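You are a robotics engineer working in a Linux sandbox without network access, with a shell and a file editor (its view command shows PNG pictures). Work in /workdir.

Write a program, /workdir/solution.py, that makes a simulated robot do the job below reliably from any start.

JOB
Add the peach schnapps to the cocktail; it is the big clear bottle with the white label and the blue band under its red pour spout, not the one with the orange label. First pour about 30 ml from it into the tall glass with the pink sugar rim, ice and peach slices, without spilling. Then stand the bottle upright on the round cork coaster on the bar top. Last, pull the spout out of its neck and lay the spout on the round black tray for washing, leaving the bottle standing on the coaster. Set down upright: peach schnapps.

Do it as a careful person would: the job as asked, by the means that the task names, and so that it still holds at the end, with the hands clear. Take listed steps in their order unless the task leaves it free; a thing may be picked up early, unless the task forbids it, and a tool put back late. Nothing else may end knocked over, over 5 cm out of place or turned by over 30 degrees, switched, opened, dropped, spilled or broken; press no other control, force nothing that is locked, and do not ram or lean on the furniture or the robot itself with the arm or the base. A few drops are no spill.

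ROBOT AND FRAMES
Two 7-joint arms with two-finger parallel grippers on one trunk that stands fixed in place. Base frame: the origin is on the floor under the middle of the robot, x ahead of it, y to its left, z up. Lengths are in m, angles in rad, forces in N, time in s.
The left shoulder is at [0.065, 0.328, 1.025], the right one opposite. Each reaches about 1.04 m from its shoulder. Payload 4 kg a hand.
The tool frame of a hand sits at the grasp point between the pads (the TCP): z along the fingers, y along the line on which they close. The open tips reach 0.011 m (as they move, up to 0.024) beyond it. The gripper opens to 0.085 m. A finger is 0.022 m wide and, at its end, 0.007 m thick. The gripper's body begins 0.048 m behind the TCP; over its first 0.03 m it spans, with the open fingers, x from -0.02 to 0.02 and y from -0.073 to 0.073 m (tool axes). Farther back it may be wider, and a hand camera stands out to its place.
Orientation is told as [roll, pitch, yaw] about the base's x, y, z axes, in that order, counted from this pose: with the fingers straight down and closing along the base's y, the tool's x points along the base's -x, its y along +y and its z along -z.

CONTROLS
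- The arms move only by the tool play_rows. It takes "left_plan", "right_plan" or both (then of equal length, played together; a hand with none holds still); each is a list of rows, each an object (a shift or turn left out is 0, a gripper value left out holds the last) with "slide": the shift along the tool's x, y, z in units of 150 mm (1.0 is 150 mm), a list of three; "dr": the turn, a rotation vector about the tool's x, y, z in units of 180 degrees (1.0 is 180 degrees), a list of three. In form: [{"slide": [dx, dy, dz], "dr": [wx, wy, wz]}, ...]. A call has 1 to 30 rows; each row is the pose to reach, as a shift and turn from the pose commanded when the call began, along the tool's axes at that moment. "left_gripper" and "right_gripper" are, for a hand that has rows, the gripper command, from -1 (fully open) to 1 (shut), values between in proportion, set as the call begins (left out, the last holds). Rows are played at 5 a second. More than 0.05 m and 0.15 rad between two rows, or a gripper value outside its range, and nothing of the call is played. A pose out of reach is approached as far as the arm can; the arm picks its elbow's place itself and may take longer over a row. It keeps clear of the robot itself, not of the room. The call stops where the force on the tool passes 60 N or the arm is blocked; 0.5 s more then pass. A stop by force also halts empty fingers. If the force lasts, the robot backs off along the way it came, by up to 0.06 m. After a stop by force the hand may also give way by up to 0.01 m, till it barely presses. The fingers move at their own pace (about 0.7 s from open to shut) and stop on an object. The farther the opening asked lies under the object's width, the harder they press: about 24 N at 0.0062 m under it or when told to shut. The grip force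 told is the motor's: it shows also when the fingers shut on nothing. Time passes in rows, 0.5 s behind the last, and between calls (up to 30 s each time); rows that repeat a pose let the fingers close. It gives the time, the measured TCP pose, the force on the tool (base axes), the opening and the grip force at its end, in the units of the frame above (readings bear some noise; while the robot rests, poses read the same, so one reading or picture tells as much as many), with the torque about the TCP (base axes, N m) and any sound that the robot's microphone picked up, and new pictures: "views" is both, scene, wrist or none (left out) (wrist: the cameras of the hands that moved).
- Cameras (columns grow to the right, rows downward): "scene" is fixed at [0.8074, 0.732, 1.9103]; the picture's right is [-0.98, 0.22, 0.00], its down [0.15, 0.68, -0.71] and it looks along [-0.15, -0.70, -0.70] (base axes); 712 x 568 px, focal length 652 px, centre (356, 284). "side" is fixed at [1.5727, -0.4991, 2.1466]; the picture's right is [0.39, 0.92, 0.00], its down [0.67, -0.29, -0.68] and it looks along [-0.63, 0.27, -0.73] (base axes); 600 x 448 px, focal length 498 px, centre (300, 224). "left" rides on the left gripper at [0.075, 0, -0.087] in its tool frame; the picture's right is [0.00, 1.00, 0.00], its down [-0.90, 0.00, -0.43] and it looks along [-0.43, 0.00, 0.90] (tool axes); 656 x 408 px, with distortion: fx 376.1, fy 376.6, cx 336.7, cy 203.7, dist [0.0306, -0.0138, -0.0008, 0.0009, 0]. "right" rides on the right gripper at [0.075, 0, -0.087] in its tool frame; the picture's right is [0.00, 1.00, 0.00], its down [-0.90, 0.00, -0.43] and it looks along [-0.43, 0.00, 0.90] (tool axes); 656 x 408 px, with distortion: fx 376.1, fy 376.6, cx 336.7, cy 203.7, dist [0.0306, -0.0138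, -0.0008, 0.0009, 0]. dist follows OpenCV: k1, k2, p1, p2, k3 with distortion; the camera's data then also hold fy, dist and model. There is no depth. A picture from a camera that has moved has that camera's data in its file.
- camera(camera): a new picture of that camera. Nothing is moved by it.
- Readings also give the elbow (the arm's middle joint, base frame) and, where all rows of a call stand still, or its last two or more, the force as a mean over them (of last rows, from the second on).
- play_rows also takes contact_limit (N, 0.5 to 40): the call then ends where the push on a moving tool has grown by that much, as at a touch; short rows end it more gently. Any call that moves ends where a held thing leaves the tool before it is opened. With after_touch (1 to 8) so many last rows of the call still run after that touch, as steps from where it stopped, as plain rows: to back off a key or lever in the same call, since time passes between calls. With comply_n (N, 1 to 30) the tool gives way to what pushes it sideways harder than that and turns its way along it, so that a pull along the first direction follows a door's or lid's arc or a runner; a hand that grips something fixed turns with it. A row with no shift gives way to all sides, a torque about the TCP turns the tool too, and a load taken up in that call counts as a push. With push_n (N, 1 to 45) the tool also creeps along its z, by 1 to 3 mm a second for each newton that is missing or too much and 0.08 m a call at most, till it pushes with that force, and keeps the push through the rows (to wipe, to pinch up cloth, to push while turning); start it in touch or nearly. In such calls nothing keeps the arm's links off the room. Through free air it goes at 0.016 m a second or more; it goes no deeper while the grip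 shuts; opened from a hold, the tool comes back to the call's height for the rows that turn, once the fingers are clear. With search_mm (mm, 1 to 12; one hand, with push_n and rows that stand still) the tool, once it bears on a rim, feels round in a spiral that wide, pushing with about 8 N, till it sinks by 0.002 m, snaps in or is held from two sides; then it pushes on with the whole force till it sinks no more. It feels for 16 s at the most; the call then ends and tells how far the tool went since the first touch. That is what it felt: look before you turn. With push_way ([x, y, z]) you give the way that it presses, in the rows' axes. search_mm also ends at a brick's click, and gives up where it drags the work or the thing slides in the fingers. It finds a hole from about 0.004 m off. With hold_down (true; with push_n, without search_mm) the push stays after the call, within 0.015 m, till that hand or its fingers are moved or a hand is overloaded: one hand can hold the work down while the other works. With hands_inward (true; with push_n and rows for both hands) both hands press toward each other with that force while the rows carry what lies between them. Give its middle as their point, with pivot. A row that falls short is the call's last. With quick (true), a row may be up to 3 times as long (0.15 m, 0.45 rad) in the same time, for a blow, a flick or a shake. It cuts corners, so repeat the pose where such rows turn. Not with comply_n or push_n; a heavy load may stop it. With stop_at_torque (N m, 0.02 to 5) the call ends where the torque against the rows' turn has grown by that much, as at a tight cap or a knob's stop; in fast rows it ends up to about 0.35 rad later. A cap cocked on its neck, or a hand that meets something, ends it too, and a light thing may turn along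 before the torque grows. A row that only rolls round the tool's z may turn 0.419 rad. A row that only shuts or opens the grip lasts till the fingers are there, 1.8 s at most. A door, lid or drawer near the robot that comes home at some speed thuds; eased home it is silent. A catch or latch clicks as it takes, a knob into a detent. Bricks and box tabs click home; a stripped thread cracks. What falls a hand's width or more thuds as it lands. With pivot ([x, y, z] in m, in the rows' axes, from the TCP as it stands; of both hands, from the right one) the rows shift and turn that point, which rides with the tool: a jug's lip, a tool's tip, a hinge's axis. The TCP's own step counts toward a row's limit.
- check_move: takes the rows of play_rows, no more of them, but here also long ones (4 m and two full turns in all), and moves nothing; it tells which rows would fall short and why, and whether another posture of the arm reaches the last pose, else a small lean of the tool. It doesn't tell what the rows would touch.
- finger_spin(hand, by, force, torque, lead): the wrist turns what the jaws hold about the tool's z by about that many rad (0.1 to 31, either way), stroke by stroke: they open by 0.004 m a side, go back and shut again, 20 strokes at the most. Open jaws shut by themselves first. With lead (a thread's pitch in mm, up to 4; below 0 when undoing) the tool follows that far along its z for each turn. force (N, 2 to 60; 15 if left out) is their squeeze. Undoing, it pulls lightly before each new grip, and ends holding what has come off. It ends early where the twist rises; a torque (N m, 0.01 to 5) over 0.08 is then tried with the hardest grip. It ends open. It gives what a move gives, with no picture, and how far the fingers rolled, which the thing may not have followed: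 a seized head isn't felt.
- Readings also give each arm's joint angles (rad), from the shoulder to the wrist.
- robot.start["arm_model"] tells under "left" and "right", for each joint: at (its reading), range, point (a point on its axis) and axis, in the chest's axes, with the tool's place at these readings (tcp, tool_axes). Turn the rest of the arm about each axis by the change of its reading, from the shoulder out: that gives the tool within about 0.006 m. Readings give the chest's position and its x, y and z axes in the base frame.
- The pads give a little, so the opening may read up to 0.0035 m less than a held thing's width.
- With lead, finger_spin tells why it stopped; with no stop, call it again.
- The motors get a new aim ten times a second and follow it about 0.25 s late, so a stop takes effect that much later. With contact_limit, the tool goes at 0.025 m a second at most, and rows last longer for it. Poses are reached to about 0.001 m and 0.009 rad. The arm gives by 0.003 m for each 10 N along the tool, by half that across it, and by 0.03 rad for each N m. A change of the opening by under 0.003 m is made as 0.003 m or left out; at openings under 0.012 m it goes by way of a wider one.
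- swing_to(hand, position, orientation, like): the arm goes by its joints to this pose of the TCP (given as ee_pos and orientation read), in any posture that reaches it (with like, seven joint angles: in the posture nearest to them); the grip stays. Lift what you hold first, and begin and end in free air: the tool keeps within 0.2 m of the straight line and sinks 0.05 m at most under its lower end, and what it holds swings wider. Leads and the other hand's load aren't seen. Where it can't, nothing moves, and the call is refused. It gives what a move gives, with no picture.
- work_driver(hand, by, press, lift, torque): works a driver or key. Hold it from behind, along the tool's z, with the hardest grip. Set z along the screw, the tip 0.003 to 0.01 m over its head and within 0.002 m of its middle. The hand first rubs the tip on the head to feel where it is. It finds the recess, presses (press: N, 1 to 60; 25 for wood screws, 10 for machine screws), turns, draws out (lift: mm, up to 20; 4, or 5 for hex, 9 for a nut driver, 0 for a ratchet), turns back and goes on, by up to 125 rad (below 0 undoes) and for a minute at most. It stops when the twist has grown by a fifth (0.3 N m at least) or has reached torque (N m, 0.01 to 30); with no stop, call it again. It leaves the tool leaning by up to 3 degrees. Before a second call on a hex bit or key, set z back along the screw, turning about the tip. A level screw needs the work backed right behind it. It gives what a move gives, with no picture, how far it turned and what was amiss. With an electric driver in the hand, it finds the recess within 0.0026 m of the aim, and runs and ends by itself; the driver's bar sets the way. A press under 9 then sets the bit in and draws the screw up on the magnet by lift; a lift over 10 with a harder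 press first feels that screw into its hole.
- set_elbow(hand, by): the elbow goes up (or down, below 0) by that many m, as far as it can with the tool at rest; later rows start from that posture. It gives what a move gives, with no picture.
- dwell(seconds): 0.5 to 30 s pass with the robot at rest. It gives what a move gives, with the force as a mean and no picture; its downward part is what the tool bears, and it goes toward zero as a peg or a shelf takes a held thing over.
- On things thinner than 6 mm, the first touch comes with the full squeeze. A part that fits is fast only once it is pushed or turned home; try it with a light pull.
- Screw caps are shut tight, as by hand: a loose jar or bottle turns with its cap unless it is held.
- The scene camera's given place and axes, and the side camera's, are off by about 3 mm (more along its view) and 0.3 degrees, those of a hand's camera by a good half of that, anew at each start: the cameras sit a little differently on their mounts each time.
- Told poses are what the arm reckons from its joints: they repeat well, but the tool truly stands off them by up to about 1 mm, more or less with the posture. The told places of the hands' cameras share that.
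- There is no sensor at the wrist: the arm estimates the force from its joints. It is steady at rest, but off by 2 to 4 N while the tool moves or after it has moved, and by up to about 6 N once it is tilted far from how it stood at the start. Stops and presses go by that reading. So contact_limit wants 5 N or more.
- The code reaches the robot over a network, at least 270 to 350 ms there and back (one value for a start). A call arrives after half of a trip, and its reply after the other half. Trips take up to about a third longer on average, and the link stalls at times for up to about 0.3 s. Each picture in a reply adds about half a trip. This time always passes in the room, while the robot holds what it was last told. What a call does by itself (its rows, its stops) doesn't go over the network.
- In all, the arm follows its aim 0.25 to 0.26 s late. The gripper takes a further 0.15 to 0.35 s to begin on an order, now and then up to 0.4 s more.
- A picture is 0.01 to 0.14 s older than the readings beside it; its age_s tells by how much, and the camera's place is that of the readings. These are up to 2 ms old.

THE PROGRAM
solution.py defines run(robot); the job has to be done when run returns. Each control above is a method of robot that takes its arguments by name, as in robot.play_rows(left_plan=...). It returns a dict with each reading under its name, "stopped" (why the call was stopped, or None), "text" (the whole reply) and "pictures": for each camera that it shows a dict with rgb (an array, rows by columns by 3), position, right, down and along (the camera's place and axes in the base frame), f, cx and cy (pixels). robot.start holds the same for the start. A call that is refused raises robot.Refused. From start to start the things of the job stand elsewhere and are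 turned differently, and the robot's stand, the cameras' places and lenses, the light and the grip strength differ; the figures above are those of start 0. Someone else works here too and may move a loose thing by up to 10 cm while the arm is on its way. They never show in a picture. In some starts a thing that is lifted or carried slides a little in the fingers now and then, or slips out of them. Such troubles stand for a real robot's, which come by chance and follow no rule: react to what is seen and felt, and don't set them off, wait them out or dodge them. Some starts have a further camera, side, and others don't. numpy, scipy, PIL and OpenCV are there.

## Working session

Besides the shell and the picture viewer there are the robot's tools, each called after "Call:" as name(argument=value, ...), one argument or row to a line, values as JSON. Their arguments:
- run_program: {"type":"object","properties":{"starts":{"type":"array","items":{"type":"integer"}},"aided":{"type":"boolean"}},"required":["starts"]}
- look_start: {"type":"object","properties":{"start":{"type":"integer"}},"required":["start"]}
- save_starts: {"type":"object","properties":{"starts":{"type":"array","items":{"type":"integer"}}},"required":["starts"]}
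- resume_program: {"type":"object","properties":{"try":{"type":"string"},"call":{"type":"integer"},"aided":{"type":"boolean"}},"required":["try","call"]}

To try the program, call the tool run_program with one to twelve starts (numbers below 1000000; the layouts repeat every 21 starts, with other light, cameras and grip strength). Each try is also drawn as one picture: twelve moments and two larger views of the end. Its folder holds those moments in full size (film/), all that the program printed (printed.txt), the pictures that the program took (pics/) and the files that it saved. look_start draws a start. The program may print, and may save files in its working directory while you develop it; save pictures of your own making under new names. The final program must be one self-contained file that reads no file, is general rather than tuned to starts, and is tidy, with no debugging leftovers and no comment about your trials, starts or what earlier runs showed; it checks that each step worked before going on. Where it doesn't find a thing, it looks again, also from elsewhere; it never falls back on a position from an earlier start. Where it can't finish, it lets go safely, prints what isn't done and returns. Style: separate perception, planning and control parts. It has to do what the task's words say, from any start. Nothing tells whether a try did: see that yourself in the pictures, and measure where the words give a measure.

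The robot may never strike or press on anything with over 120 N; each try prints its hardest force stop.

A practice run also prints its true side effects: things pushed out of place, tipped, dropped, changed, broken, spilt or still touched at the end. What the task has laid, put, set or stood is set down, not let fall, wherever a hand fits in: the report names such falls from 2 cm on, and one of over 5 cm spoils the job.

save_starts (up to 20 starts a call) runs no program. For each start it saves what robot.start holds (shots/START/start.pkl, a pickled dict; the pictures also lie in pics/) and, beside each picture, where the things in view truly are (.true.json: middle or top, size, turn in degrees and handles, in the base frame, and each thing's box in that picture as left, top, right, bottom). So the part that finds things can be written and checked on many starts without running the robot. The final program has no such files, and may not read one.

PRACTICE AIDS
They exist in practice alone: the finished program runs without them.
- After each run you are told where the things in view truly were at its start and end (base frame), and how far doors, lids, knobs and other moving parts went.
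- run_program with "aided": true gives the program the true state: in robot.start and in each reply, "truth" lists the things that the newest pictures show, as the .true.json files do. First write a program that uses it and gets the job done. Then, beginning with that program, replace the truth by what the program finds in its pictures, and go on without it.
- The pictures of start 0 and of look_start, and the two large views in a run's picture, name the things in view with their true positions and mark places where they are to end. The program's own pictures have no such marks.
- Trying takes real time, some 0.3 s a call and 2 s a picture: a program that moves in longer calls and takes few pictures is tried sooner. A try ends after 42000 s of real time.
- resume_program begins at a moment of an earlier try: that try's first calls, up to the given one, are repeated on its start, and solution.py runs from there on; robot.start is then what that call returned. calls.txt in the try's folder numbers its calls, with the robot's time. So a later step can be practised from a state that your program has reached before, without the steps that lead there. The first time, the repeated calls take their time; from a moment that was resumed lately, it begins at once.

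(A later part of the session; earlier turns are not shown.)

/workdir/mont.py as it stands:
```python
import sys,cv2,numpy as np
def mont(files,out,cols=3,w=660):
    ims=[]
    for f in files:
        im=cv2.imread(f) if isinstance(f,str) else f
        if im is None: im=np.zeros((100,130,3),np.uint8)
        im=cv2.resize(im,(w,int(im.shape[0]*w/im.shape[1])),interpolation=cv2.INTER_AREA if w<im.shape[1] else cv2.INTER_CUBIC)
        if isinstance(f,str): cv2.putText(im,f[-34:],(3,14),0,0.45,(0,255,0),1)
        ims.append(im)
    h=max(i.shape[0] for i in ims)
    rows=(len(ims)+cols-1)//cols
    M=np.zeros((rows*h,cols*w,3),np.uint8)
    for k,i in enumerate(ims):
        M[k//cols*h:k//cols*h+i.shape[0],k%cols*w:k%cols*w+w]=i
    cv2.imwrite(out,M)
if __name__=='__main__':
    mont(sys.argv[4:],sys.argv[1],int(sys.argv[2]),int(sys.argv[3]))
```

```bash
cd /workdir && ls && cat src/0_head.py && cat src/1_percept.py
```

```text
cam.py
cs.py
e1.py
e2.py
e3.py
e4.py
e5.py
kin.py
lay.py
lib.py
lv.py
mont.py
pics
pl.py
runs
shots
solution.py
src
start0
t1.py
t2.py
t3.py
tmp
tp.py
truth.py
zoom.py
"""Pour 30 ml of peach schnapps, stand the bottle on the coaster, lay its spout on the tray.

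The left hand turns, pours and holds the bottle; the right hand watches with its
camera, then pulls the spout.  Parts: geometry, perception, planning, control, job.
"""
import warnings
from dataclasses import dataclass
from functools import cached_property

import cv2
import numpy as np
from scipy.spatial.transform import Rotation

# =============================================================================
# Geometry and the sizes of the things (m; heights count from a thing's foot)
# =============================================================================

UP = np.array([0.0, 0.0, 1.0])
TOOL_DOWN = np.diag([-1.0, 1.0, -1.0])          # tool axes at orientation [0, 0, 0]
CAMERA_IN_TOOL = np.array([0.075, 0.0, -0.087])
CAMERA_DIP = 0.445                              # the hand camera looks this far under the tool's z

# The bottle's own frame: z along its axis, x the way that the spout bends.
BODY_RADIUS = 0.0383
BAND_RADIUS, BAND_LOW, BAND_HIGH = 0.0138, 0.2335, 0.2725
COLLAR_RADIUS, COLLAR_LOW, COLLAR_HIGH = 0.015, 0.2915, 0.2955
PLUG_END = 0.271
NOZZLE = np.array([[0.0, 0.299, 0.0102], [0.0, 0.306, 0.0097], [0.0008, 0.316, 0.0085],
                   [0.0027, 0.324, 0.0070], [0.0060, 0.3315, 0.0053],
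                   [0.0110, 0.3395, 0.0030]])   # x, z, radius
TIP = np.array([NOZZLE[-1, 0], 0.0, NOZZLE[-1, 1]])
RIM_RADIUS, RIM_LOW, RIM_HIGH = 0.0395, 0.205, 0.226
COASTER_RADIUS, COASTER_HEIGHT = 0.05, 0.006
TRAY_RADIUS, TRAY_HEIGHT, TRAY_FLOOR = 0.175, 0.024, 0.004


def unit(v):
    v = np.asarray(v, float)
    return v / np.maximum(np.linalg.norm(v, axis=-1, keepdims=True), 1e-9)


def wrap(angle):
    return (angle + np.pi) % (2 * np.pi) - np.pi


def heading(azimuth):
    """Level unit vector(s) at the azimuth."""
    return np.stack([np.cos(azimuth), np.sin(azimuth), 0.0 * azimuth], -1)


def azimuth_of(v):
    return float(np.arctan2(v[1], v[0]))


def level_distance(a, b):
    return float(np.hypot(a[0] - b[0], a[1] - b[1]))


def turn(axis, angle):
    """Rotation matrix about a unit axis."""
    x, y, z = axis
    c, s = np.cos(angle), np.sin(angle)
    k = 1 - c
    return np.array([[c + x * x * k, x * y * k - z * s, x * z * k + y * s],
                     [y * x * k + z * s, c + y * y * k, y * z * k - x * s],
                     [z * x * k - y * s, z * y * k + x * s, c + z * z * k]])


def ramp(x, zero, one):
    return np.clip((x - zero) / (one - zero), 0.0, 1.0)


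@dataclass(frozen=True)
class Pose:
    p: np.ndarray
    R: np.ndarray

    def __mul__(self, other):
        return Pose(self.place(other.p), self.R @ other.R)

    def place(self, points):
        return self.p + np.asarray(points, float) @ self.R.T

    def inverse(self):
        return Pose(-self.R.T @ self.p, self.R.T)

    def shifted(self, by):
        return Pose(self.p + by, self.R)

    def backed(self, by):
        """Drawn back along its own z."""
        return self.shifted(-by * self.R[:, 2])

    def turn_to(self, other):
        return Rotation.from_matrix(self.R.T @ other.R).as_rotvec()

    def path_to(self, other, step, step_turn):
        """Evenly spaced poses on the straight way to the other pose, which is the last."""
        shift, spin = other.p - self.p, self.turn_to(other)
        n = int(np.ceil(max(np.linalg.norm(shift) / step, np.linalg.norm(spin) / step_turn, 1)))
        return [Pose(self.p + shift * k / n, self.R @ Rotation.from_rotvec(spin * k / n).as_matrix())
                for k in range(1, n + 1)]


def upright(foot, yaw=0.0):
    return Pose(np.asarray(foot, float), turn(UP, yaw))


def tool_pose(point, azimuth, pitch=0.0):
    """The tool at the point, camera on top, pointing at the azimuth and down by pitch."""
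    z = heading(azimuth) * np.cos(pitch) - UP * np.sin(pitch)
    y = heading(azimuth - np.pi / 2)
    return Pose(np.asarray(point, float), np.c_[np.cross(y, z), y, z])


def looking_pose(eye, target):
    """The tool pose whose camera stands at eye and looks at the target."""
    way = unit(target - eye)
    pose = tool_pose(eye, azimuth_of(way), np.arcsin(-way[2]) - CAMERA_DIP)
    return pose.shifted(-pose.R @ CAMERA_IN_TOOL)


# =============================================================================
# Perception
# =============================================================================

class View:
    """One picture with its camera, and the colour maps that are drawn from it."""

    def __init__(self, picture):
        self.rgb = np.asarray(picture["rgb"], np.float32)
        self.eye = np.array(picture["position"], float)
        self.axes = np.array([picture["right"], picture["down"], picture["along"]], float)
        self.focal = np.array([picture["f"], picture.get("fy", picture["f"])], float)
        self.centre = np.array([picture["cx"], picture["cy"]], float) - 0.5
        self.dist = np.array(picture.get("dist", np.zeros(5)), float)

    def project(self, points):
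        local = (np.asarray(points, float) - self.eye) @ self.axes.T
        depth = np.maximum(local[..., 2], 1e-4)
        x, y = np.clip(local[..., 0] / depth, -1.5, 1.5), np.clip(local[..., 1] / depth, -1.5, 1.5)
        k1, k2, p1, p2, k3 = self.dist
        r2 = x * x + y * y
        gain = 1 + r2 * (k1 + r2 * (k2 + r2 * k3))
        xy = np.stack([x * gain + 2 * p1 * x * y + p2 * (r2 + 2 * x * x),
                       y * gain + p1 * (r2 + 2 * y * y) + 2 * p2 * x * y], -1)
        return xy * self.focal + self.centre

    def holds(self, pixels):
        height, width = self.rgb.shape[:2]
        return ((pixels >= 1) & (pixels <= [width - 2, height - 2])).all(-1)

    @staticmethod
    def sample(image, pixels):
        """The image's values at a two-dimensional array of pixel places."""
        return cv2.remap(image, pixels.astype(np.float32), None, cv2.INTER_LINEAR,
                         borderMode=cv2.BORDER_REPLICATE)

    @cached_property
    def contrasts(self):
        """Per colour a linear map in which its things are brighter than their surroundings."""
        r, g, b = cv2.split(cv2.GaussianBlur(self.rgb, (0, 0), 0.7))
        return {"red": (r - 2 * g + b) / 35, "blue": (b - r) / 14,
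                "pink": cv2.GaussianBlur(r - 2 * g + b, (0, 0), 1.0) / 8,
                "cork": cv2.GaussianBlur(r - b, (0, 0), 0.8) / 18, "black": -g / 30}

    @cached_property
    def likeness(self):
        """Per colour a map of 0 to 1: how well each pixel matches it."""
        r, g, b = cv2.split(cv2.GaussianBlur(self.rgb, (0, 0), 1.2) + 4)
        u, v = np.log(r / g), np.log(b / g)
        light = (r + g + b) / (3 * np.percentile(g, 90))
        maps = {
            "red": ramp(u, 0.5, 0.75) * ramp(v + 0.6 * u, 0.0, 0.15) * ramp(r, 70, 100),
            "orange": ramp(u, 0.35, 0.5) * ramp(-v - 0.5 * u, 0.05, 0.2) * ramp(r, 70, 100),
            "blue": ramp(v - u, 0.12, 0.28) * ramp(v, 0.0, 0.08) * ramp(b, 35, 50),
            "pink": (ramp(u + v, 0.0, 0.08) * ramp(u, 0.1, 0.18) * ramp(u, 0.65, 0.5)
                     * ramp(light, 0.42, 0.55)),
            "cork": (ramp(u - v, 0.33, 0.45) * ramp(u - v, 1.1, 0.9) * ramp(u + v, 0.08, 0.0)
                     * ramp(light, 0.4, 0.55)),
            "black": ramp(np.abs(u - v), 0.32, 0.22) * ramp(light, 0.75, 0.6),
        }
        return {name: m.astype(np.float32) for name, m in maps.items()}


# An outline is a list of (colour, points, outward normals) in the thing's frame, as seen from eye.

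def ring(radius, height, count):
    return radius * heading(np.arange(count) * 2 * np.pi / count) + height * UP


def tube_sides(colour, centres, radii, eye):
    side = unit(np.cross(np.gradient(centres, axis=0), centres - eye))
    return [(colour, centres + s * side * np.reshape(radii, (-1, 1)), s * side) for s in (1, -1)]


def cylinder_sides(colour, radius, low, high, count, eye):
    return tube_sides(colour, np.linspace(low, high, count)[:, None] * UP, radius, eye)


def arc_facing(way, radius, height, half_angle, count):
    spokes = heading(azimuth_of(way) + np.linspace(-half_angle, half_angle, count))
    return radius * spokes + height * UP, spokes


def disc_edge(colour, radius, low, high, count, eye):
    """Edge of a flat round thing: the far half of its facing side, the near half of the other."""
    near, far = (low, high) if eye[2] > high else (high, low)
    return [(colour, *arc_facing(eye, radius, near, 1.5, count)),
            (colour, *arc_facing(-eye, radius, far, 1.5, count))]


def band_outline(eye):
    parts = cylinder_sides("blue", BAND_RADIUS, BAND_LOW + 0.003, BAND_HIGH - 0.004, 9, eye)
    for height, way in ((BAND_LOW, -UP), (BAND_HIGH, UP)):
        points, _ = arc_facing(eye, BAND_RADIUS, height, 0.9, 7)
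        parts.append(("blue", points, np.tile(way, (7, 1))))
    return parts


def spout_outline(eye):
    z = np.linspace(0.303, 0.3375, 12)
    x, radii = (np.interp(z, NOZZLE[:, 1], NOZZLE[:, k]) for k in (0, 2))
    parts = tube_sides("red", np.c_[x, 0 * z, z], radii, eye)
    parts.append(("red", np.tile(TIP + [0.0005, 0, 0.0008], (2, 1)), np.tile([0.57, 0, 0.82], (2, 1))))
    for side in (1, -1):
        way = turn(UP, side * 1.3) @ eye
        parts.append(("red", *arc_facing(way, COLLAR_RADIUS, (COLLAR_LOW + COLLAR_HIGH) / 2, 0.35, 4)))
    return parts


def bottle_outline(eye):
    return band_outline(eye) + spout_outline(eye)


def glass_outline(eye):
    near, _ = arc_facing(eye, RIM_RADIUS, RIM_LOW, 1.1, 12)
    return cylinder_sides("pink", RIM_RADIUS, RIM_LOW + 0.004, RIM_HIGH, 6, eye) + [
        ("pink", near, np.tile(-UP, (12, 1))),
        ("pink", *arc_facing(-eye, RIM_RADIUS, RIM_HIGH, 1.4, 16))]


def coaster_outline(eye):
    return disc_edge("cork", COASTER_RADIUS, 0.001, COASTER_HEIGHT, 18, eye)


def tray_outline(eye):
    return disc_edge("black", TRAY_RADIUS, TRAY_HEIGHT - 0.006, TRAY_HEIGHT, 24, eye)


@dataclass
class Fit:
    pose: Pose
    values: np.ndarray
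    support: list       # per view, the share of the outline that lies on edges of its colours

    @property
    def best(self):
        return max(self.support)


def find_edges(view, pose, outline, shift, reach):
    """Look across the outline for the steps in colour; gives points, image normals, offsets, weights."""
    found = []
    steps = np.linspace(-1, 1, 33)
    for colour, points, normals in outline(pose.inverse().place(view.eye)):
        pixels = view.project(pose.place(points))
        across = unit(view.project(pose.place(points + 0.001 * normals)) - pixels)
        scale = view.focal[0] / np.linalg.norm(pose.place(points[0]) - view.eye)
        offsets = steps * max(reach * scale, 3.5)
        gap = max(1.5, 0.3 * reach * scale)
        line = (pixels + shift)[:, None] + across[:, None] * offsets[:, None]
        image = view.contrasts[colour]
        drop = view.sample(image, line - gap * across[:, None]) - view.sample(image, line + gap * across[:, None])
        drop *= view.holds(line)
        weighed = np.maximum(drop, 0) * (1 - 0.4 * steps ** 2)
        peak = weighed.argmax(1)
        crest = np.maximum(drop - 0.6 * drop[np.arange(len(peak)), peak][:, None], 0)
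        crest *= np.abs(offsets - offsets[peak][:, None]) <= 1.5 * gap
        offset = (crest * offsets).sum(1) / np.maximum(crest.sum(1), 1e-6)
        inner = pixels + shift + across * (offset - gap - 1)[:, None]
        weight = ramp(weighed.max(1), 0.6, 1.2) * ramp(view.sample(view.likeness[colour], inner[None])[0], 0.05, 0.3)
        found.append((points, across, offset, weight))
    return [np.concatenate(column) for column in zip(*found)]


def fit_outline(views, outline, pose_of, start, spread, reaches=(0.012, 0.008, 0.005, 0.003, 0.002)):
    """Fit pose_of(values) so that the outline lies on edges in the views.

    spread tells how far each value may stray from start.  Each view may shift a
    little in its picture, since its camera's given place is not exact.
    """
    start, spread = np.array(start, float), np.array(spread, float)
    n = len(start)
    ranges = [np.linalg.norm(pose_of(start).place(outline(UP + 1)[0][1][0]) - v.eye) for v in views]
    slack = [v.focal[0] * np.hypot(0.0015 / r, 0.004 * r + 0.002) for v, r in zip(views, ranges)]
    sigma = np.r_[spread, np.repeat(slack, 2)]
    change = np.zeros(len(sigma))
    for reach in reaches:
        values = start + change[:n]
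        pose = pose_of(values)
        nudged = [pose_of(values + 1e-4 * e) for e in np.eye(n)]
        rows, offsets, weights, limits = [], [], [], []
        for k, view in enumerate(views):
            own = slice(n + 2 * k, n + 2 * k + 2)
            points, across, offset, weight = find_edges(view, pose, outline, change[own], reach)
            pixels = view.project(pose.place(points))
            row = np.zeros((len(points), len(sigma)))
            for i, other in enumerate(nudged):
                row[:, i] = ((view.project(other.place(points)) - pixels) * across).sum(1) / 1e-4
            row[:, own] = across
            rows.append(row)
            offsets.append(offset)
            weights.append(weight)
            limits.append(np.full(len(points), 0.8 + 0.25 * reach * view.focal[0] / ranges[k]))
        jacobian, offset, weight, limit = map(np.concatenate, (rows, offsets, weights, limits))
        step = np.zeros(len(sigma))
        for softness in (4, 2, 1, 1):
            trust = weight / (1 + ((offset - jacobian @ step) / (softness * limit)) ** 2) / (2 * limit) ** 2
            step = np.linalg.solve(jacobian.T @ (jacobian * trust[:, None]) + np.diag(sigma ** -2),
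                                   jacobian.T @ (trust * offset) - change / sigma ** 2)
        change += step
    agreement = weight * np.exp(-0.5 * ((offset - jacobian @ step) / limit) ** 2)
    values = start + change[:n]
    return Fit(pose_of(values), values, [float(a.mean()) for a in np.split(agreement, len(views))])


def colour_share(view, colour, feet, points):
    """For each foot, how much of the points about it shows the colour."""
    image, total = view.likeness[colour], np.zeros(len(feet), np.float32)
    for first in range(0, len(feet), 20000):
        pixels = view.project(feet[first:first + 20000, None] + np.asarray(points))
        total[first:first + 20000] = (view.sample(image, pixels) * view.holds(pixels)).mean(1)
    return total


def bottle_vote(view, feet):
    return np.sqrt(colour_share(view, "blue", feet, [0.24 * UP, 0.25 * UP])
                   * colour_share(view, "red", feet, [0.298 * UP, 0.312 * UP]))


def other_bottle_vote(view, feet):
    return np.sqrt(colour_share(view, "orange", feet, [0.235 * UP, 0.245 * UP])
                   * colour_share(view, "orange", feet, [0.295 * UP, 0.308 * UP]))


def ring_vote(colour, inside, outside):
    return lambda view, feet: np.maximum(
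        colour_share(view, colour, feet, inside) - colour_share(view, colour, feet, outside), 0)


@dataclass(frozen=True)
class RoundThing:
    name: str
    vote: object
    outline: object
    grid: float


GLASS = RoundThing("glass", ring_vote("pink", ring(0.036, 0.218, 12), np.r_[
    ring(0.07, 0.23, 8), [0.15 * UP, 0.17 * UP]]), glass_outline, 0.006)
COASTER = RoundThing("coaster", ring_vote("cork", np.r_[ring(0.04, 0.006, 10), ring(0.015, 0.006, 3)],
                                          ring(0.064, 0.0, 10)), coaster_outline, 0.008)
TRAY = RoundThing("tray", ring_vote("black", np.r_[ring(0.16, 0.012, 16), ring(0.08, 0.004, 6)],
                                    ring(0.2, 0.012, 16)), tray_outline, 0.012)


def search_grid(heights, step, near=None, within=0.16):
    """Places for a thing's foot: all that the arms reach, or those about a place."""
    low, high = ([0.25, -0.7], [1.3, 0.7]) if near is None else (near[:2] - within, near[:2] + within)
    axes = [np.arange(a, b, step) for a, b in zip(low, high)] + [np.atleast_1d(heights)]
    return np.stack(np.meshgrid(*axes, indexing="ij"), -1).reshape(-1, 3)


def best_places(views, vote, feet, count=3):
    """The feet with the most votes, well apart from each other, each with its votes."""
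    votes = sum(vote(view, feet) for view in views)
    places = []
    while len(places) < count and votes.max() > 0.2:
        top = votes.max()
        close = np.linalg.norm(feet - feet[votes.argmax()], axis=1)
        crest = (close < 0.025) & (votes > 0.85 * top)
        places.append((np.average(feet[crest], 0, votes[crest]), float(top)))
        votes = votes * (close > 0.04)
    return places


def find_round(thing, views, bar, near=None):
    """The foot of the glass, coaster or tray on the bar top, or None."""
    fits = [(fit_outline(views, thing.outline, upright, foot, [0.02, 0.02, 0.002]), votes)
            for foot, votes in best_places(views, thing.vote, search_grid(bar, thing.grid, near))]
    fits = [(fit, votes) for fit, votes in fits if fit.best > 0.3]
    if not fits:
        return None
    fit, _ = max(fits, key=lambda f: sum(f[0].support) + f[1])
    return np.r_[fit.pose.p[:2], bar]


def find_other_bottle(views, bar):
    """The foot of the bottle with the orange neck, or None."""
    places = best_places(views, other_bottle_vote, search_grid(bar, 0.006), 1)
    return places[0][0] if places and places[0][1] > 0.8 else None


def fit_standing_bottle(views, foot, height_spread, yaw=None):
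    """Fit x, y, z and yaw of the upright bottle from a rough foot."""
    def pose_of(v):
        return upright(v[:3], v[3])
    rough = fit_outline(views, bottle_outline, pose_of, np.r_[foot, yaw or 0.0],
                        [0.02, 0.02, height_spread, 1e-3], (0.012, 0.008, 0.005))
    yaws = np.arange(6) * np.pi / 3 if yaw is None else [yaw]
    fits = [fit_outline(views, bottle_outline, pose_of, np.r_[rough.pose.p, y],
                        [0.02, 0.02, height_spread, 1.0], (0.006, 0.004, 0.003, 0.002, 0.0015)) for y in yaws]
    return max(fits, key=lambda f: sum(f.support))


def find_bottle(views, bar=None, near=None):
    """The pose of the standing schnapps bottle, or None; the bar's height may be unknown."""
    heights = np.arange(0.7, 1.1, 0.012) if bar is None else bar
    feet = search_grid(heights, 0.009 if bar is None else 0.004, near)
    fits = [fit_standing_bottle(views, foot, 0.03 if bar is None else 0.002)
            for foot, _ in best_places(views, bottle_vote, feet, 2)]
    fits = [fit for fit in fits if fit.best > 0.4]
    return max(fits, key=lambda f: sum(f.support)).pose if fits else None
```

```bash
cd /workdir && cat kin.py lib.py e2.py e5.py tp.py truth.py cam.py lv.py
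```

```text
import numpy as np
from scipy.spatial.transform import Rotation as Rot
def rot(axis,a):
    x,y,z=axis; c,s=np.cos(a),np.sin(a); C=1-c
    return np.array([[c+x*x*C,x*y*C-z*s,x*z*C+y*s],[y*x*C+z*s,c+y*y*C,y*z*C-x*s],[z*x*C-y*s,z*y*C+x*s,c+z*z*C]])
class Kin:
    def __init__(s,m,chest):
        s.at=np.array(m['at']); s.lo,s.hi=np.array(m['range']).T
        s.pt=np.array(m['point'])+chest; s.ax=np.array(m['axis']); s.ax/=np.linalg.norm(s.ax,axis=1)[:,None]
        s.tcp=np.array(m['tcp'])+chest; s.R=Rot.from_matrix(np.array(m['tool_axes']).T).as_matrix()
    def fk(s,q):
        R=np.eye(3); t=np.zeros(3); P=[];A=[]
        for i in range(7):
            P.append(R@s.pt[i]+t); A.append(R@s.ax[i])
            r=rot(s.ax[i],q[i]-s.at[i]); t=t+R@(s.pt[i]-r@s.pt[i]); R=R@r
        return R@s.tcp+t,R@s.R,np.array(P),np.array(A)
    def ik(s,p,R,q,it=60):
        q=np.array(q,float)
        for _ in range(it):
            p1,R1,P,A=s.fk(q)
            e=np.r_[p-p1,0.3*Rot.from_matrix(R@R1.T).as_rotvec()]
            if np.linalg.norm(e)<3e-4: return q
            J=np.r_[np.cross(A,p1-P).T,0.3*A.T]
            dq=J.T@np.linalg.solve(J@J.T+1e-4*np.eye(6),e)
            dq*=min(1,0.4/np.abs(dq).max())
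            q=np.clip(q+dq,s.lo+0.03,s.hi-0.03)
        return None
def side_R(az,tilt=0):
    z=np.array([np.cos(az)*np.cos(tilt),np.sin(az)*np.cos(tilt),-np.sin(tilt)])
    y=np.array([np.sin(az),-np.cos(az),0]); return np.c_[np.cross(y,z),y,z]
LIM=np.array([39,39,39,39,9,9,9.])
def capacity(K,q,mg=1.35,sign=1,detail=False):
    p,R,P,A=K.fk(q); z=R[:,2]
    ua=P[3]-P[1]; fa=P[5]-P[3]
    ms=[(1.164,P[1]+ua*0.237,2),(1.164,P[1]+ua*0.78,3),(0.93,P[3]+fa*0.24,4),(0.678,P[3]+fa*0.865,5),(0.678,P[5]+0.045*z,6),(0.5,P[5]+0.136*z,7),(mg,P[5]+0.22*z,7)]
    up=np.array([0,0,1.]); tg=np.zeros(7)
    for m,c,n in ms: tg[:n]+=np.einsum('ij,ij->i',A[:n],np.cross(c-P[:n],9.81*m*up))
    tf=sign*np.einsum('ij,ij->i',A,np.cross(p-P,up))
    F=(LIM-np.sign(tf)*tg)/np.maximum(np.abs(tf),1e-6)
    return F if detail else F.min()
import cv2, json, pickle
R_DOWN=np.diag([-1.,1.,-1.])
def rpy_to_R(o): return Rot.from_euler('xyz',o).as_matrix()@R_DOWN
def R_to_rpy(R): return Rot.from_matrix(R@R_DOWN).as_euler('xyz').tolist()
def Rz(a): return rot((0,0,1),a)
def look_R(cam,target):
    """tool pose whose camera stands at cam and looks at target, tool x up"""
    a=np.array(target,float)-cam; a/=np.linalg.norm(a)
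    az=np.arctan2(a[1],a[0]); tilt=np.arcsin(-a[2])-np.arcsin(0.4305)
    R=side_R(az,tilt); return np.array(cam)-R@np.array([0.075,0,-0.087]),R
class Bot:
    def __init__(s,robot):
        s.r=robot; s.last=robot.start; s.log=[]
        if 'arm_model' in robot.start: s.K={h:Kin(robot.start['arm_model'][h],np.array(robot.start['chest position'])) for h in('left','right')}
    def call(s,name,**kw):
        r=getattr(s.r,name)(**kw)
        if 'right_ee_pos' in r: s.last=r
        if r.get('stopped'): print('STOP',name,r['stopped'])
        return r
    def pose(s,h): return np.array(s.last[h+'_ee_pos']),rpy_to_R(s.last[h+'_orientation'])
    def q(s,h): return np.array(s.last[h+'_joint angles'])
    def rows(s,h,poses):
        p0,R0=s.pose(h)
        return [{'slide':(R0.T@(p-p0)/0.15).tolist(),'dr':(Rot.from_matrix(R0.T@R).as_rotvec()/np.pi).tolist()} for p,R in poses]
    def play(s,h,poses,grip=None,**kw):
        poses=list(poses)
        while poses:
            p0,R0=s.pose(h); p,R=poses[0]; w=Rot.from_matrix(R0.T@R).as_rotvec()
            if np.linalg.norm(p-p0)>0.045 or np.linalg.norm(w)>0.14: poses.insert(0,((p+p0)/2,R0@Rot.from_rotvec(w/2).as_matrix())); continue
            a={h+'_plan':s.rows(h,poses[:30])}; poses=poses[30:]
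            if grip is not None: a[h+'_gripper']=grip
            r=s.call('play_rows',**a,**kw)
            if r['stopped']: break
        return r
    def line(s,h,p,R=None,step=0.03,turn=0.1,**kw):
        p0,R0=s.pose(h); R=R0 if R is None else R; p=np.array(p,float)
        w=Rot.from_matrix(R0.T@R).as_rotvec()
        n=int(max(1,np.ceil(np.linalg.norm(p-p0)/step),np.ceil(np.linalg.norm(w)/turn)))
        return s.play(h,[(p0+(p-p0)*k/n,R0@Rot.from_rotvec(w*k/n).as_matrix()) for k in range(1,n+1)],**kw)
    def grip(s,h,g,n=4,**kw): return s.play(h,[s.pose(h)]*n,grip=g,**kw)
    def swing(s,h,p,R,like):
        q=s.K[h].ik(np.array(p),R,like)
        print('swing',h,None if q is None else np.round(q,2))
        return s.call('swing_to',hand=h,position=list(map(float,p)),orientation=R_to_rpy(R),like=list(map(float,like if q is None else q)))
    def show(s,tag,h='right'):
        l=s.last; print(tag,l['t'],l[h+'_ee_pos'],'q',l[h+'_joint angles'],'F',l[h+'_contact_force'],'T',l[h+'_ft_torque'],'o',l[h+'_opening'],l[h+'_grip_force'])
def find(tr,name,near=None):
    c=[t for t in tr if t['name']==name]
    if near is not None: c.sort(key=lambda t:np.linalg.norm(np.array(t['centre'][:2])-near[:2]))
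    return c[0] if c else None
def run(robot):
    import warnings; warnings.simplefilter('ignore')
    b=Bot(robot); tr=robot.start['truth']
    B=find(tr,'peach schnapps bottle'); G=np.array(find(tr,'sugar-rimmed glass')['centre'])
    C=np.array(find(tr,'coaster')['centre']); T=np.array(find(tr,'round tray')['centre'])
    P=np.array(B['centre']); yaw=np.radians(B['yaw']); Z=0.945
    for h in('left','right'): b.line(h,b.pose(h)[0]+[0,0,0.32],step=0.045)
    az=yaw-np.pi/2; R=side_R(az); d=R[:,2]
    neck=np.array([P[0],P[1],Z+0.25])
    p,RR=look_R(np.array([0.50,-0.42,1.52]),[G[0]-0.05,G[1],1.15])
    b.swing('right',p,RR,[-0.5,0.2,-0.3,1.6,1.4,-1.3,-1.0]); b.show('R')
    b.swing('left',np.array([0.5,0.15,1.45]),side_R(np.radians(-40),0.3),[0,0.2,0,1.8,1.0,-1.0,-0.8]); b.show('L','left')
    b.call('camera',camera='left'); b.call('camera',camera='right')
    b.line('left',neck-0.12*d+[0,0,0.03],R,views='wrist')
    b.line('left',neck,R,views='wrist')
    g=neck.copy(); g[2]=Z+0.125
    b.line('left',g,R,step=0.015); b.show('at','left')
    b.grip('left',1,views='wrist')
    b.line('left',g+[0,0,0.02],R,step=0.008); b.show('lifted','left')
    az=np.radians(-60); R=side_R(az); u=-R[:,1]
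    tipz=0.343-0.125
    def pose(t):
        Rt=R@rot((0,0,1),-t); deg=np.degrees(t)
        tip=np.array([G[0],G[1],1.171+np.interp(deg,[0,40,70,85],[0.137,0.09,0.04,0.03])])-u*np.interp(deg,[0,40,70],[0.20,0.09,0.015])
        return tip-Rt@np.array([tipz,-0.012,0]),Rt
    b.line('left',*pose(0)); b.show('stand','left')
    p,RR=look_R(np.array([0.72,-0.30,1.42]),[G[0]-0.05,G[1]-0.03,1.19])
    b.line('right',p,RR)
    def level(): b.call('dwell',seconds=2); b.call('camera',camera='left')
    level()
    for top,hold in ((118,10),(118,20),(134,10),(110,20)):
        b.play('left',[pose(np.radians(t)) for t in range(7,71,7)])
        if hold==10: b.call('camera',camera='right')
        ts=list(range(78,top+1,8)); ts=ts+[top]*hold+ts[-2::-1]+[70]
        t0=b.last['t']
        if len(ts)>30:
            b.play('left',[pose(np.radians(t)) for t in ts[:15]]); b.show('mid','left'); b.call('camera',camera='right')
            b.play('left',[pose(np.radians(t)) for t in ts[15:]])
        else: b.play('left',[pose(np.radians(t)) for t in ts])
        print('pour',top,hold,len(ts),t0,b.last['t'])
        b.play('left',[pose(np.radians(t)) for t in range(63,-1,-7)])
        level()
    b.call('camera',camera='right')
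    c=np.array([C[0],C[1],Z+0.006+0.125]); R=side_R(np.radians(-60))
    b.line('left',c+[0,0,0.014],R); b.line('left',c-[0,0,0.004],R,contact_limit=7); b.show('down','left')
    # pull
    az=np.radians(50); R=side_R(az); d=R[:,2]; s=np.array([C[0],C[1],Z+0.006+0.299])-0.005*d
    b.line('right',s-0.12*d+[0,0,0.1],R,views='wrist'); b.line('right',s-0.07*d,R,views='wrist'); b.line('right',s,R,views='both')
    b.grip('right',1); b.show('grip')
    for k in range(1,9):
        b.play('right',[(b.pose('right')[0]+[0,0,0.002*j],R) for j in (1,2)]); print(b.last['right_ee_pos'],b.last['right_contact_force'],b.last['right_opening'],b.last['left_ee_pos'][2],b.last['left_contact_force'])
    b.line('right',s+[0,0,0.06],R,step=0.01,views='both'); b.show('pulled')
    b.grip('left',-1); p,RL=b.pose('left'); b.line('left',p+[0,0,0.12]); b.line('left',p+[0,0,0.12]-0.08*RL[:,2])
    tgt=np.array([T[0]-0.115,T[1]-0.06,Z+0.04]); R=side_R(np.radians(18),np.radians(35))
    b.line('right',[0.7,-0.15,1.36],side_R(np.radians(18),0.1))
    b.line('right',tgt+[-0.03,-0.01,0.15],R,views='both'); b.show('over')
    b.line('right',tgt+[0,0,0.02],R,views='both'); b.show('over')
    b.line('right',tgt-[0,0,0.02],R,contact_limit=6,views='both'); b.show('touch')
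    b.grip('right',-0.2,views='both')
    b.line('right',tgt+[-0.05,-0.015,0.15],R,views='both')
def run(robot):
    import warnings; warnings.simplefilter('ignore')
    b=Bot(robot); tr=robot.start['truth']
    B=find(tr,'peach schnapps bottle'); C=np.array(find(tr,'coaster')['centre'])
    P=np.array(B['centre']); Z=0.945
    for h in('left','right'): b.line(h,b.pose(h)[0]+[0,0,0.32],step=0.045,views='wrist')
    b.swing('right',[0.55,-0.25,1.45],side_R(np.radians(45),0.45),[-0.3,0.2,0,1.2,-0.7,1.0,0.7]); b.show('R')
    b.swing('left',np.array([0.45,0.08,1.40]),side_R(np.radians(-45)),[0.5,0.0,-0.3,2.0,0.3,-0.5,0]); b.show('L','left')
    b.call('camera',camera='left'); b.call('camera',camera='right')
    R=side_R(np.radians(-40)); d=R[:,2]; neck=np.array([P[0],P[1],Z+0.25])
    b.line('left',neck-0.12*d+[0,0,0.05],R,views='wrist'); b.line('left',neck,R,views='wrist')
    g=neck.copy(); g[2]=Z+0.12
    b.line('left',g,R,step=0.015); b.grip('left',1,views='wrist')
    b.line('left',g+[0,0,0.02],R,step=0.008)
    R=side_R(np.radians(-25)); c=np.array([C[0],C[1],Z+0.126])
    b.line('left',[0.55,0.1,c[2]+0.014],R); b.line('left',c+[0,0,0.014],R); b.line('left',c-[0,0,0.004],R,contact_limit=7); b.show('down','left')
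    def pull(tag):
        b.grip('right',1); b.show(tag); out=[]
        for k in range(12):
            p,R=b.pose('right'); r=b.play('right',[(p+[0,0,0.0015*j],R) for j in (1,2,2)]); out.append((b.last['right_contact_force'][2],b.last['right_ee_pos'][2],b.last['left_ee_pos'][2]))
            if r['stopped']: break
        print(out); b.show('end'); b.grip('right',-1)
        b.line('left',c,b.pose('left')[1],step=0.004)
    s=np.array([C[0],C[1],Z+0.006+0.275])
    R=side_R(np.radians(39),np.radians(42))
    b.line('right',s-0.08*R[:,2]+[-0.03,-0.03,0],R); b.line('right',s-0.005*R[:,2],R); pull('p42')
    b.line('right',s-0.08*R[:,2]+[-0.03,-0.03,0],R)
    R=side_R(np.radians(60),np.radians(25))
    b.line('right',s-0.08*R[:,2],R); b.line('right',s-0.005*R[:,2],R); pull('p25')
    b.line('right',s-0.08*R[:,2],R)
    R=side_R(np.radians(39),np.radians(42)); s[2]=Z+0.006+0.296
    b.line('right',s-0.08*R[:,2]+[-0.03,-0.03,0],R); b.line('right',s-0.008*R[:,2],R); pull('spout')
import sys,time
exec(open('src/0_head.py').read()+open('src/1_percept.py').read())
from truth import *
np.set_printoptions(precision=1,suppress=True,linewidth=200)
cams=sys.argv[1].split(',')
for s in map(int,sys.argv[2:]):
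    st=start(s); t=things(s); g=lambda n:np.r_[t[n]['centre'][:2],0.945]
    V=[View(st['pictures'][k]) for k in cams]; t0=time.time()
    b=find_bottle(V,None if 'side' in cams else 0.945); t1=time.time()
    e=lambda p,n: None if p is None else ((p-g(n))*1000)[:2]
    print(s,None if b is None else ((b.p-g('peach schnapps bottle'))*1000,round(np.degrees(wrap(azimuth_of(b.R[:,0])-np.radians(t['peach schnapps bottle']['yaw']))))),
      'G',e(find_round(GLASS,V,0.945),'sugar-rimmed glass'),'C',e(find_round(COASTER,V,0.945),'coaster'),'T',e(find_round(TRAY,V,0.945),'round tray'),'V',e(find_other_bottle(V,0.945),'peach vodka bottle'),'%.1f %.1f'%(t1-t0,time.time()-t1))
import json,glob,pickle,numpy as np
def things(s):
    th={}
    for f in glob.glob(f'/workdir/shots/{s}/pics/*.true.json'):
        for t in json.load(open(f))['things']:
            if t['name'] in('ice cube','paper straw','pour spout'): continue
            th[t['name']]=t
    return th
def start(s): return pickle.load(open(f'/workdir/shots/{s}/start.pkl','rb'))
if __name__=='__main__':
    for s in range(21):
        t=things(s); g=np.array(t['sugar-rimmed glass']['centre'][:2])
        f=lambda n:np.round(np.array(t[n]['centre'][:2]),3).tolist()
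        print(s,'B',f('peach schnapps bottle'),t['peach schnapps bottle']['yaw'],'G',f('sugar-rimmed glass'),'C',f('coaster'),'T',f('round tray'),'dBG %.3f dBV %.3f dCG %.3f'%(np.linalg.norm(f('peach schnapps bottle')-g),np.linalg.norm(np.array(f('peach schnapps bottle'))-f('peach vodka bottle')),np.linalg.norm(f('coaster')-g)))
import cv2
class Cam:
    def __init__(s,d):
        s.rgb=d.get('rgb'); s.p=np.array(d['position'],float); s.A=np.array([d['right'],d['down'],d['along']],float)
        s.K=np.array([[d['f'],0,d['cx']],[0,d.get('fy',d['f']),d['cy']],[0,0,1.]]); s.dist=np.array(d.get('dist',np.zeros(5)),float)
    def project(s,P):
        c=(np.asarray(P,float)-s.p)@s.A.T; z=np.maximum(c[...,2],1e-3); x=c[...,0]/z; y=c[...,1]/z
        k1,k2,p1,p2,k3=s.dist; r2=np.minimum(x*x+y*y,2.0); g=1+r2*(k1+r2*(k2+r2*k3))
        return np.stack([s.K[0,0]*(x*g+2*p1*x*y+p2*(r2+2*x*x))+s.K[0,2],s.K[1,1]*(y*g+p1*(r2+2*y*y)+2*p2*x*y)+s.K[1,2]],-1)
    def ray(s,uv):
        n=cv2.undistortPoints(np.asarray(uv,float).reshape(-1,1,2),s.K,s.dist)[:,0]
        d=np.c_[n,np.ones(len(n))]@s.A; d/=np.linalg.norm(d,axis=1)[:,None]
        return d.reshape(np.shape(uv)[:-1]+(3,))
    def sample(s,img,P):
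        uv=s.project(P).astype(np.float32); return cv2.remap(img,uv[...,0],uv[...,1],cv2.INTER_LINEAR)
def load(f):
    import json
    d=json.load(open(f+'.json')); d['rgb']=cv2.imread(f+'.png')[...,::-1].copy(); return Cam(d)
import sys,numpy as np
exec(open('cam.py').read())
from mont import mont
def toolcam(f):
    c=load(f); c.p=np.array([0.075,0,-0.087]); c.A=np.array([[0,1,0],[-0.9025,0,-0.4307],[-0.4307,0,0.9025]]); return c
def unwrap(c,r=0.035,far=True):
    th=np.radians(np.arange(-90,90.1,1)); z=np.arange(0.065,-0.065,-0.00025)
    P=np.stack([z[:,None]+0*th,r*np.sin(th)+0*z[:,None],(1 if far else -1)*r*np.cos(th)+0*z[:,None]],-1)
    return c.sample(c.rgb,P)
if __name__=='__main__':
    ims=[unwrap(toolcam(f[:-4]))[...,::-1].copy() for f in sys.argv[1:]]
    for im in ims:
        for k in range(0,520,40): im[k+20,:6]=(0,255,0)
    mont(ims,'tmp/a.png',len(ims),362)
```

```bash
cd /workdir && python3 truth.py && python3 mont.py tmp/a.png 2 700 start0/pics/000_scene.png start0/pics/000_side.png start0/pics/000_left.png start0/pics/000_right.png && ls runs/*/ | head -60
```

```text
0 B [0.511, -0.035] -34.0 G [0.694, -0.012] C [0.545, 0.209] T [0.983, -0.001] dBG 0.184 dBV 0.388 dCG 0.267
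1 B [0.556, -0.269] -121.0 G [0.694, -0.062] C [0.5, 0.012] T [0.93, -0.06] dBG 0.249 dBV 0.214 dCG 0.208
2 B [0.507, -0.093] 80.0 G [0.744, 0.038] C [0.617, 0.168] T [1.033, 0.016] dBG 0.271 dBV 0.339 dCG 0.182
3 B [0.608, -0.294] -77.0 G [0.694, -0.062] C [0.522, -0.071] T [1.003, -0.068] dBG 0.247 dBV 0.161 dCG 0.172
4 B [0.534, -0.259] -31.0 G [0.694, -0.012] C [0.464, 0.142] T [0.93, -0.01] dBG 0.294 dBV 0.207 dCG 0.277
5 B [0.623, -0.106] -12.0 G [0.694, 0.038] C [0.486, 0.153] T [0.988, 0.024] dBG 0.161 dBV 0.229 dCG 0.238
6 B [0.496, 0.027] 64.0 G [0.694, -0.012] C [0.532, 0.184] T [0.963, -0.02] dBG 0.202 dBV 0.449 dCG 0.254
7 B [0.588, -0.193] -59.0 G [0.644, -0.012] C [0.54, 0.158] T [1.046, -0.012] dBG 0.189 dBV 0.189 dCG 0.199
8 B [0.62, -0.21] 52.0 G [0.694, -0.012] C [0.508, 0.104] T [1.101, -0.006] dBG 0.211 dBV 0.182 dCG 0.219
9 B [0.671, -0.225] -83.0 G [0.744, -0.062] C [0.535, -0.072] T [0.98, -0.06] dBG 0.179 dBV 0.213 dCG 0.209
10 B [0.462, -0.226] -14.0 G [0.644, 0.038] C [0.473, 0.018] T [0.965, 0.045] dBG 0.321 dBV 0.218 dCG 0.172
11 B [0.503, -0.104] -9.0 G [0.744, -0.062] C [0.562, 0.113] T [1.024, -0.076] dBG 0.245 dBV 0.406 dCG 0.252
12 B [0.441, -0.228] 67.0 G [0.644, 0.038] C [0.459, 0.172] T [0.88, 0.04] dBG 0.335 dBV 0.237 dCG 0.228
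13 B [0.629, -0.179] -171.0 G [0.694, -0.062] C [0.508, 0.039] T [0.93, -0.06] dBG 0.134 dBV 0.252 dCG 0.212
14 B [0.46, -0.145] 43.0 G [0.644, -0.012] C [0.473, 0.054] T [0.88, -0.01] dBG 0.227 dBV 0.300 dCG 0.183
15 B [0.602, -0.262] 17.0 G [0.694, -0.062] C [0.645, 0.167] T [0.93, -0.06] dBG 0.220 dBV 0.190 dCG 0.234
16 B [0.555, -0.137] 21.0 G [0.694, -0.012] C [0.539, 0.065] T [0.93, -0.01] dBG 0.187 dBV 0.278 dCG 0.173
17 B [0.513, -0.11] -12.0 G [0.644, -0.062] C [0.432, 0.144] T [0.88, -0.06] dBG 0.140 dBV 0.341 dCG 0.296
18 B [0.574, -0.151] 100.0 G [0.694, -0.062] C [0.551, -0.026] T [0.93, -0.06] dBG 0.149 dBV 0.300 dCG 0.147
19 B [0.539, 0.054] -86.0 G [0.644, 0.038] C [0.412, 0.239] T [0.88, 0.04] dBG 0.106 dBV 0.391 dCG 0.307
20 B [0.509, -0.128] 82.0 G [0.744, -0.012] C [0.69, 0.175] T [0.99, -0.023] dBG 0.262 dBV 0.347 dCG 0.195
runs/003_start0/:
calls.txt
film
film.png
pics
printed.txt
solution.py

runs/004_start8/:
calls.txt
film
film.png
pics
printed.txt
solution.py

runs/005_start8/:
calls.txt
film
film.png
pics
printed.txt
solution.py

runs/006_start8/:
calls.txt
film
film.png
pics
printed.txt
solution.py

runs/007_start8/:
calls.txt
film
film.png
pics
printed.txt
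solution.py

runs/008_start20/:
calls.txt
film
film.png
pics
printed.txt
solution.py
```

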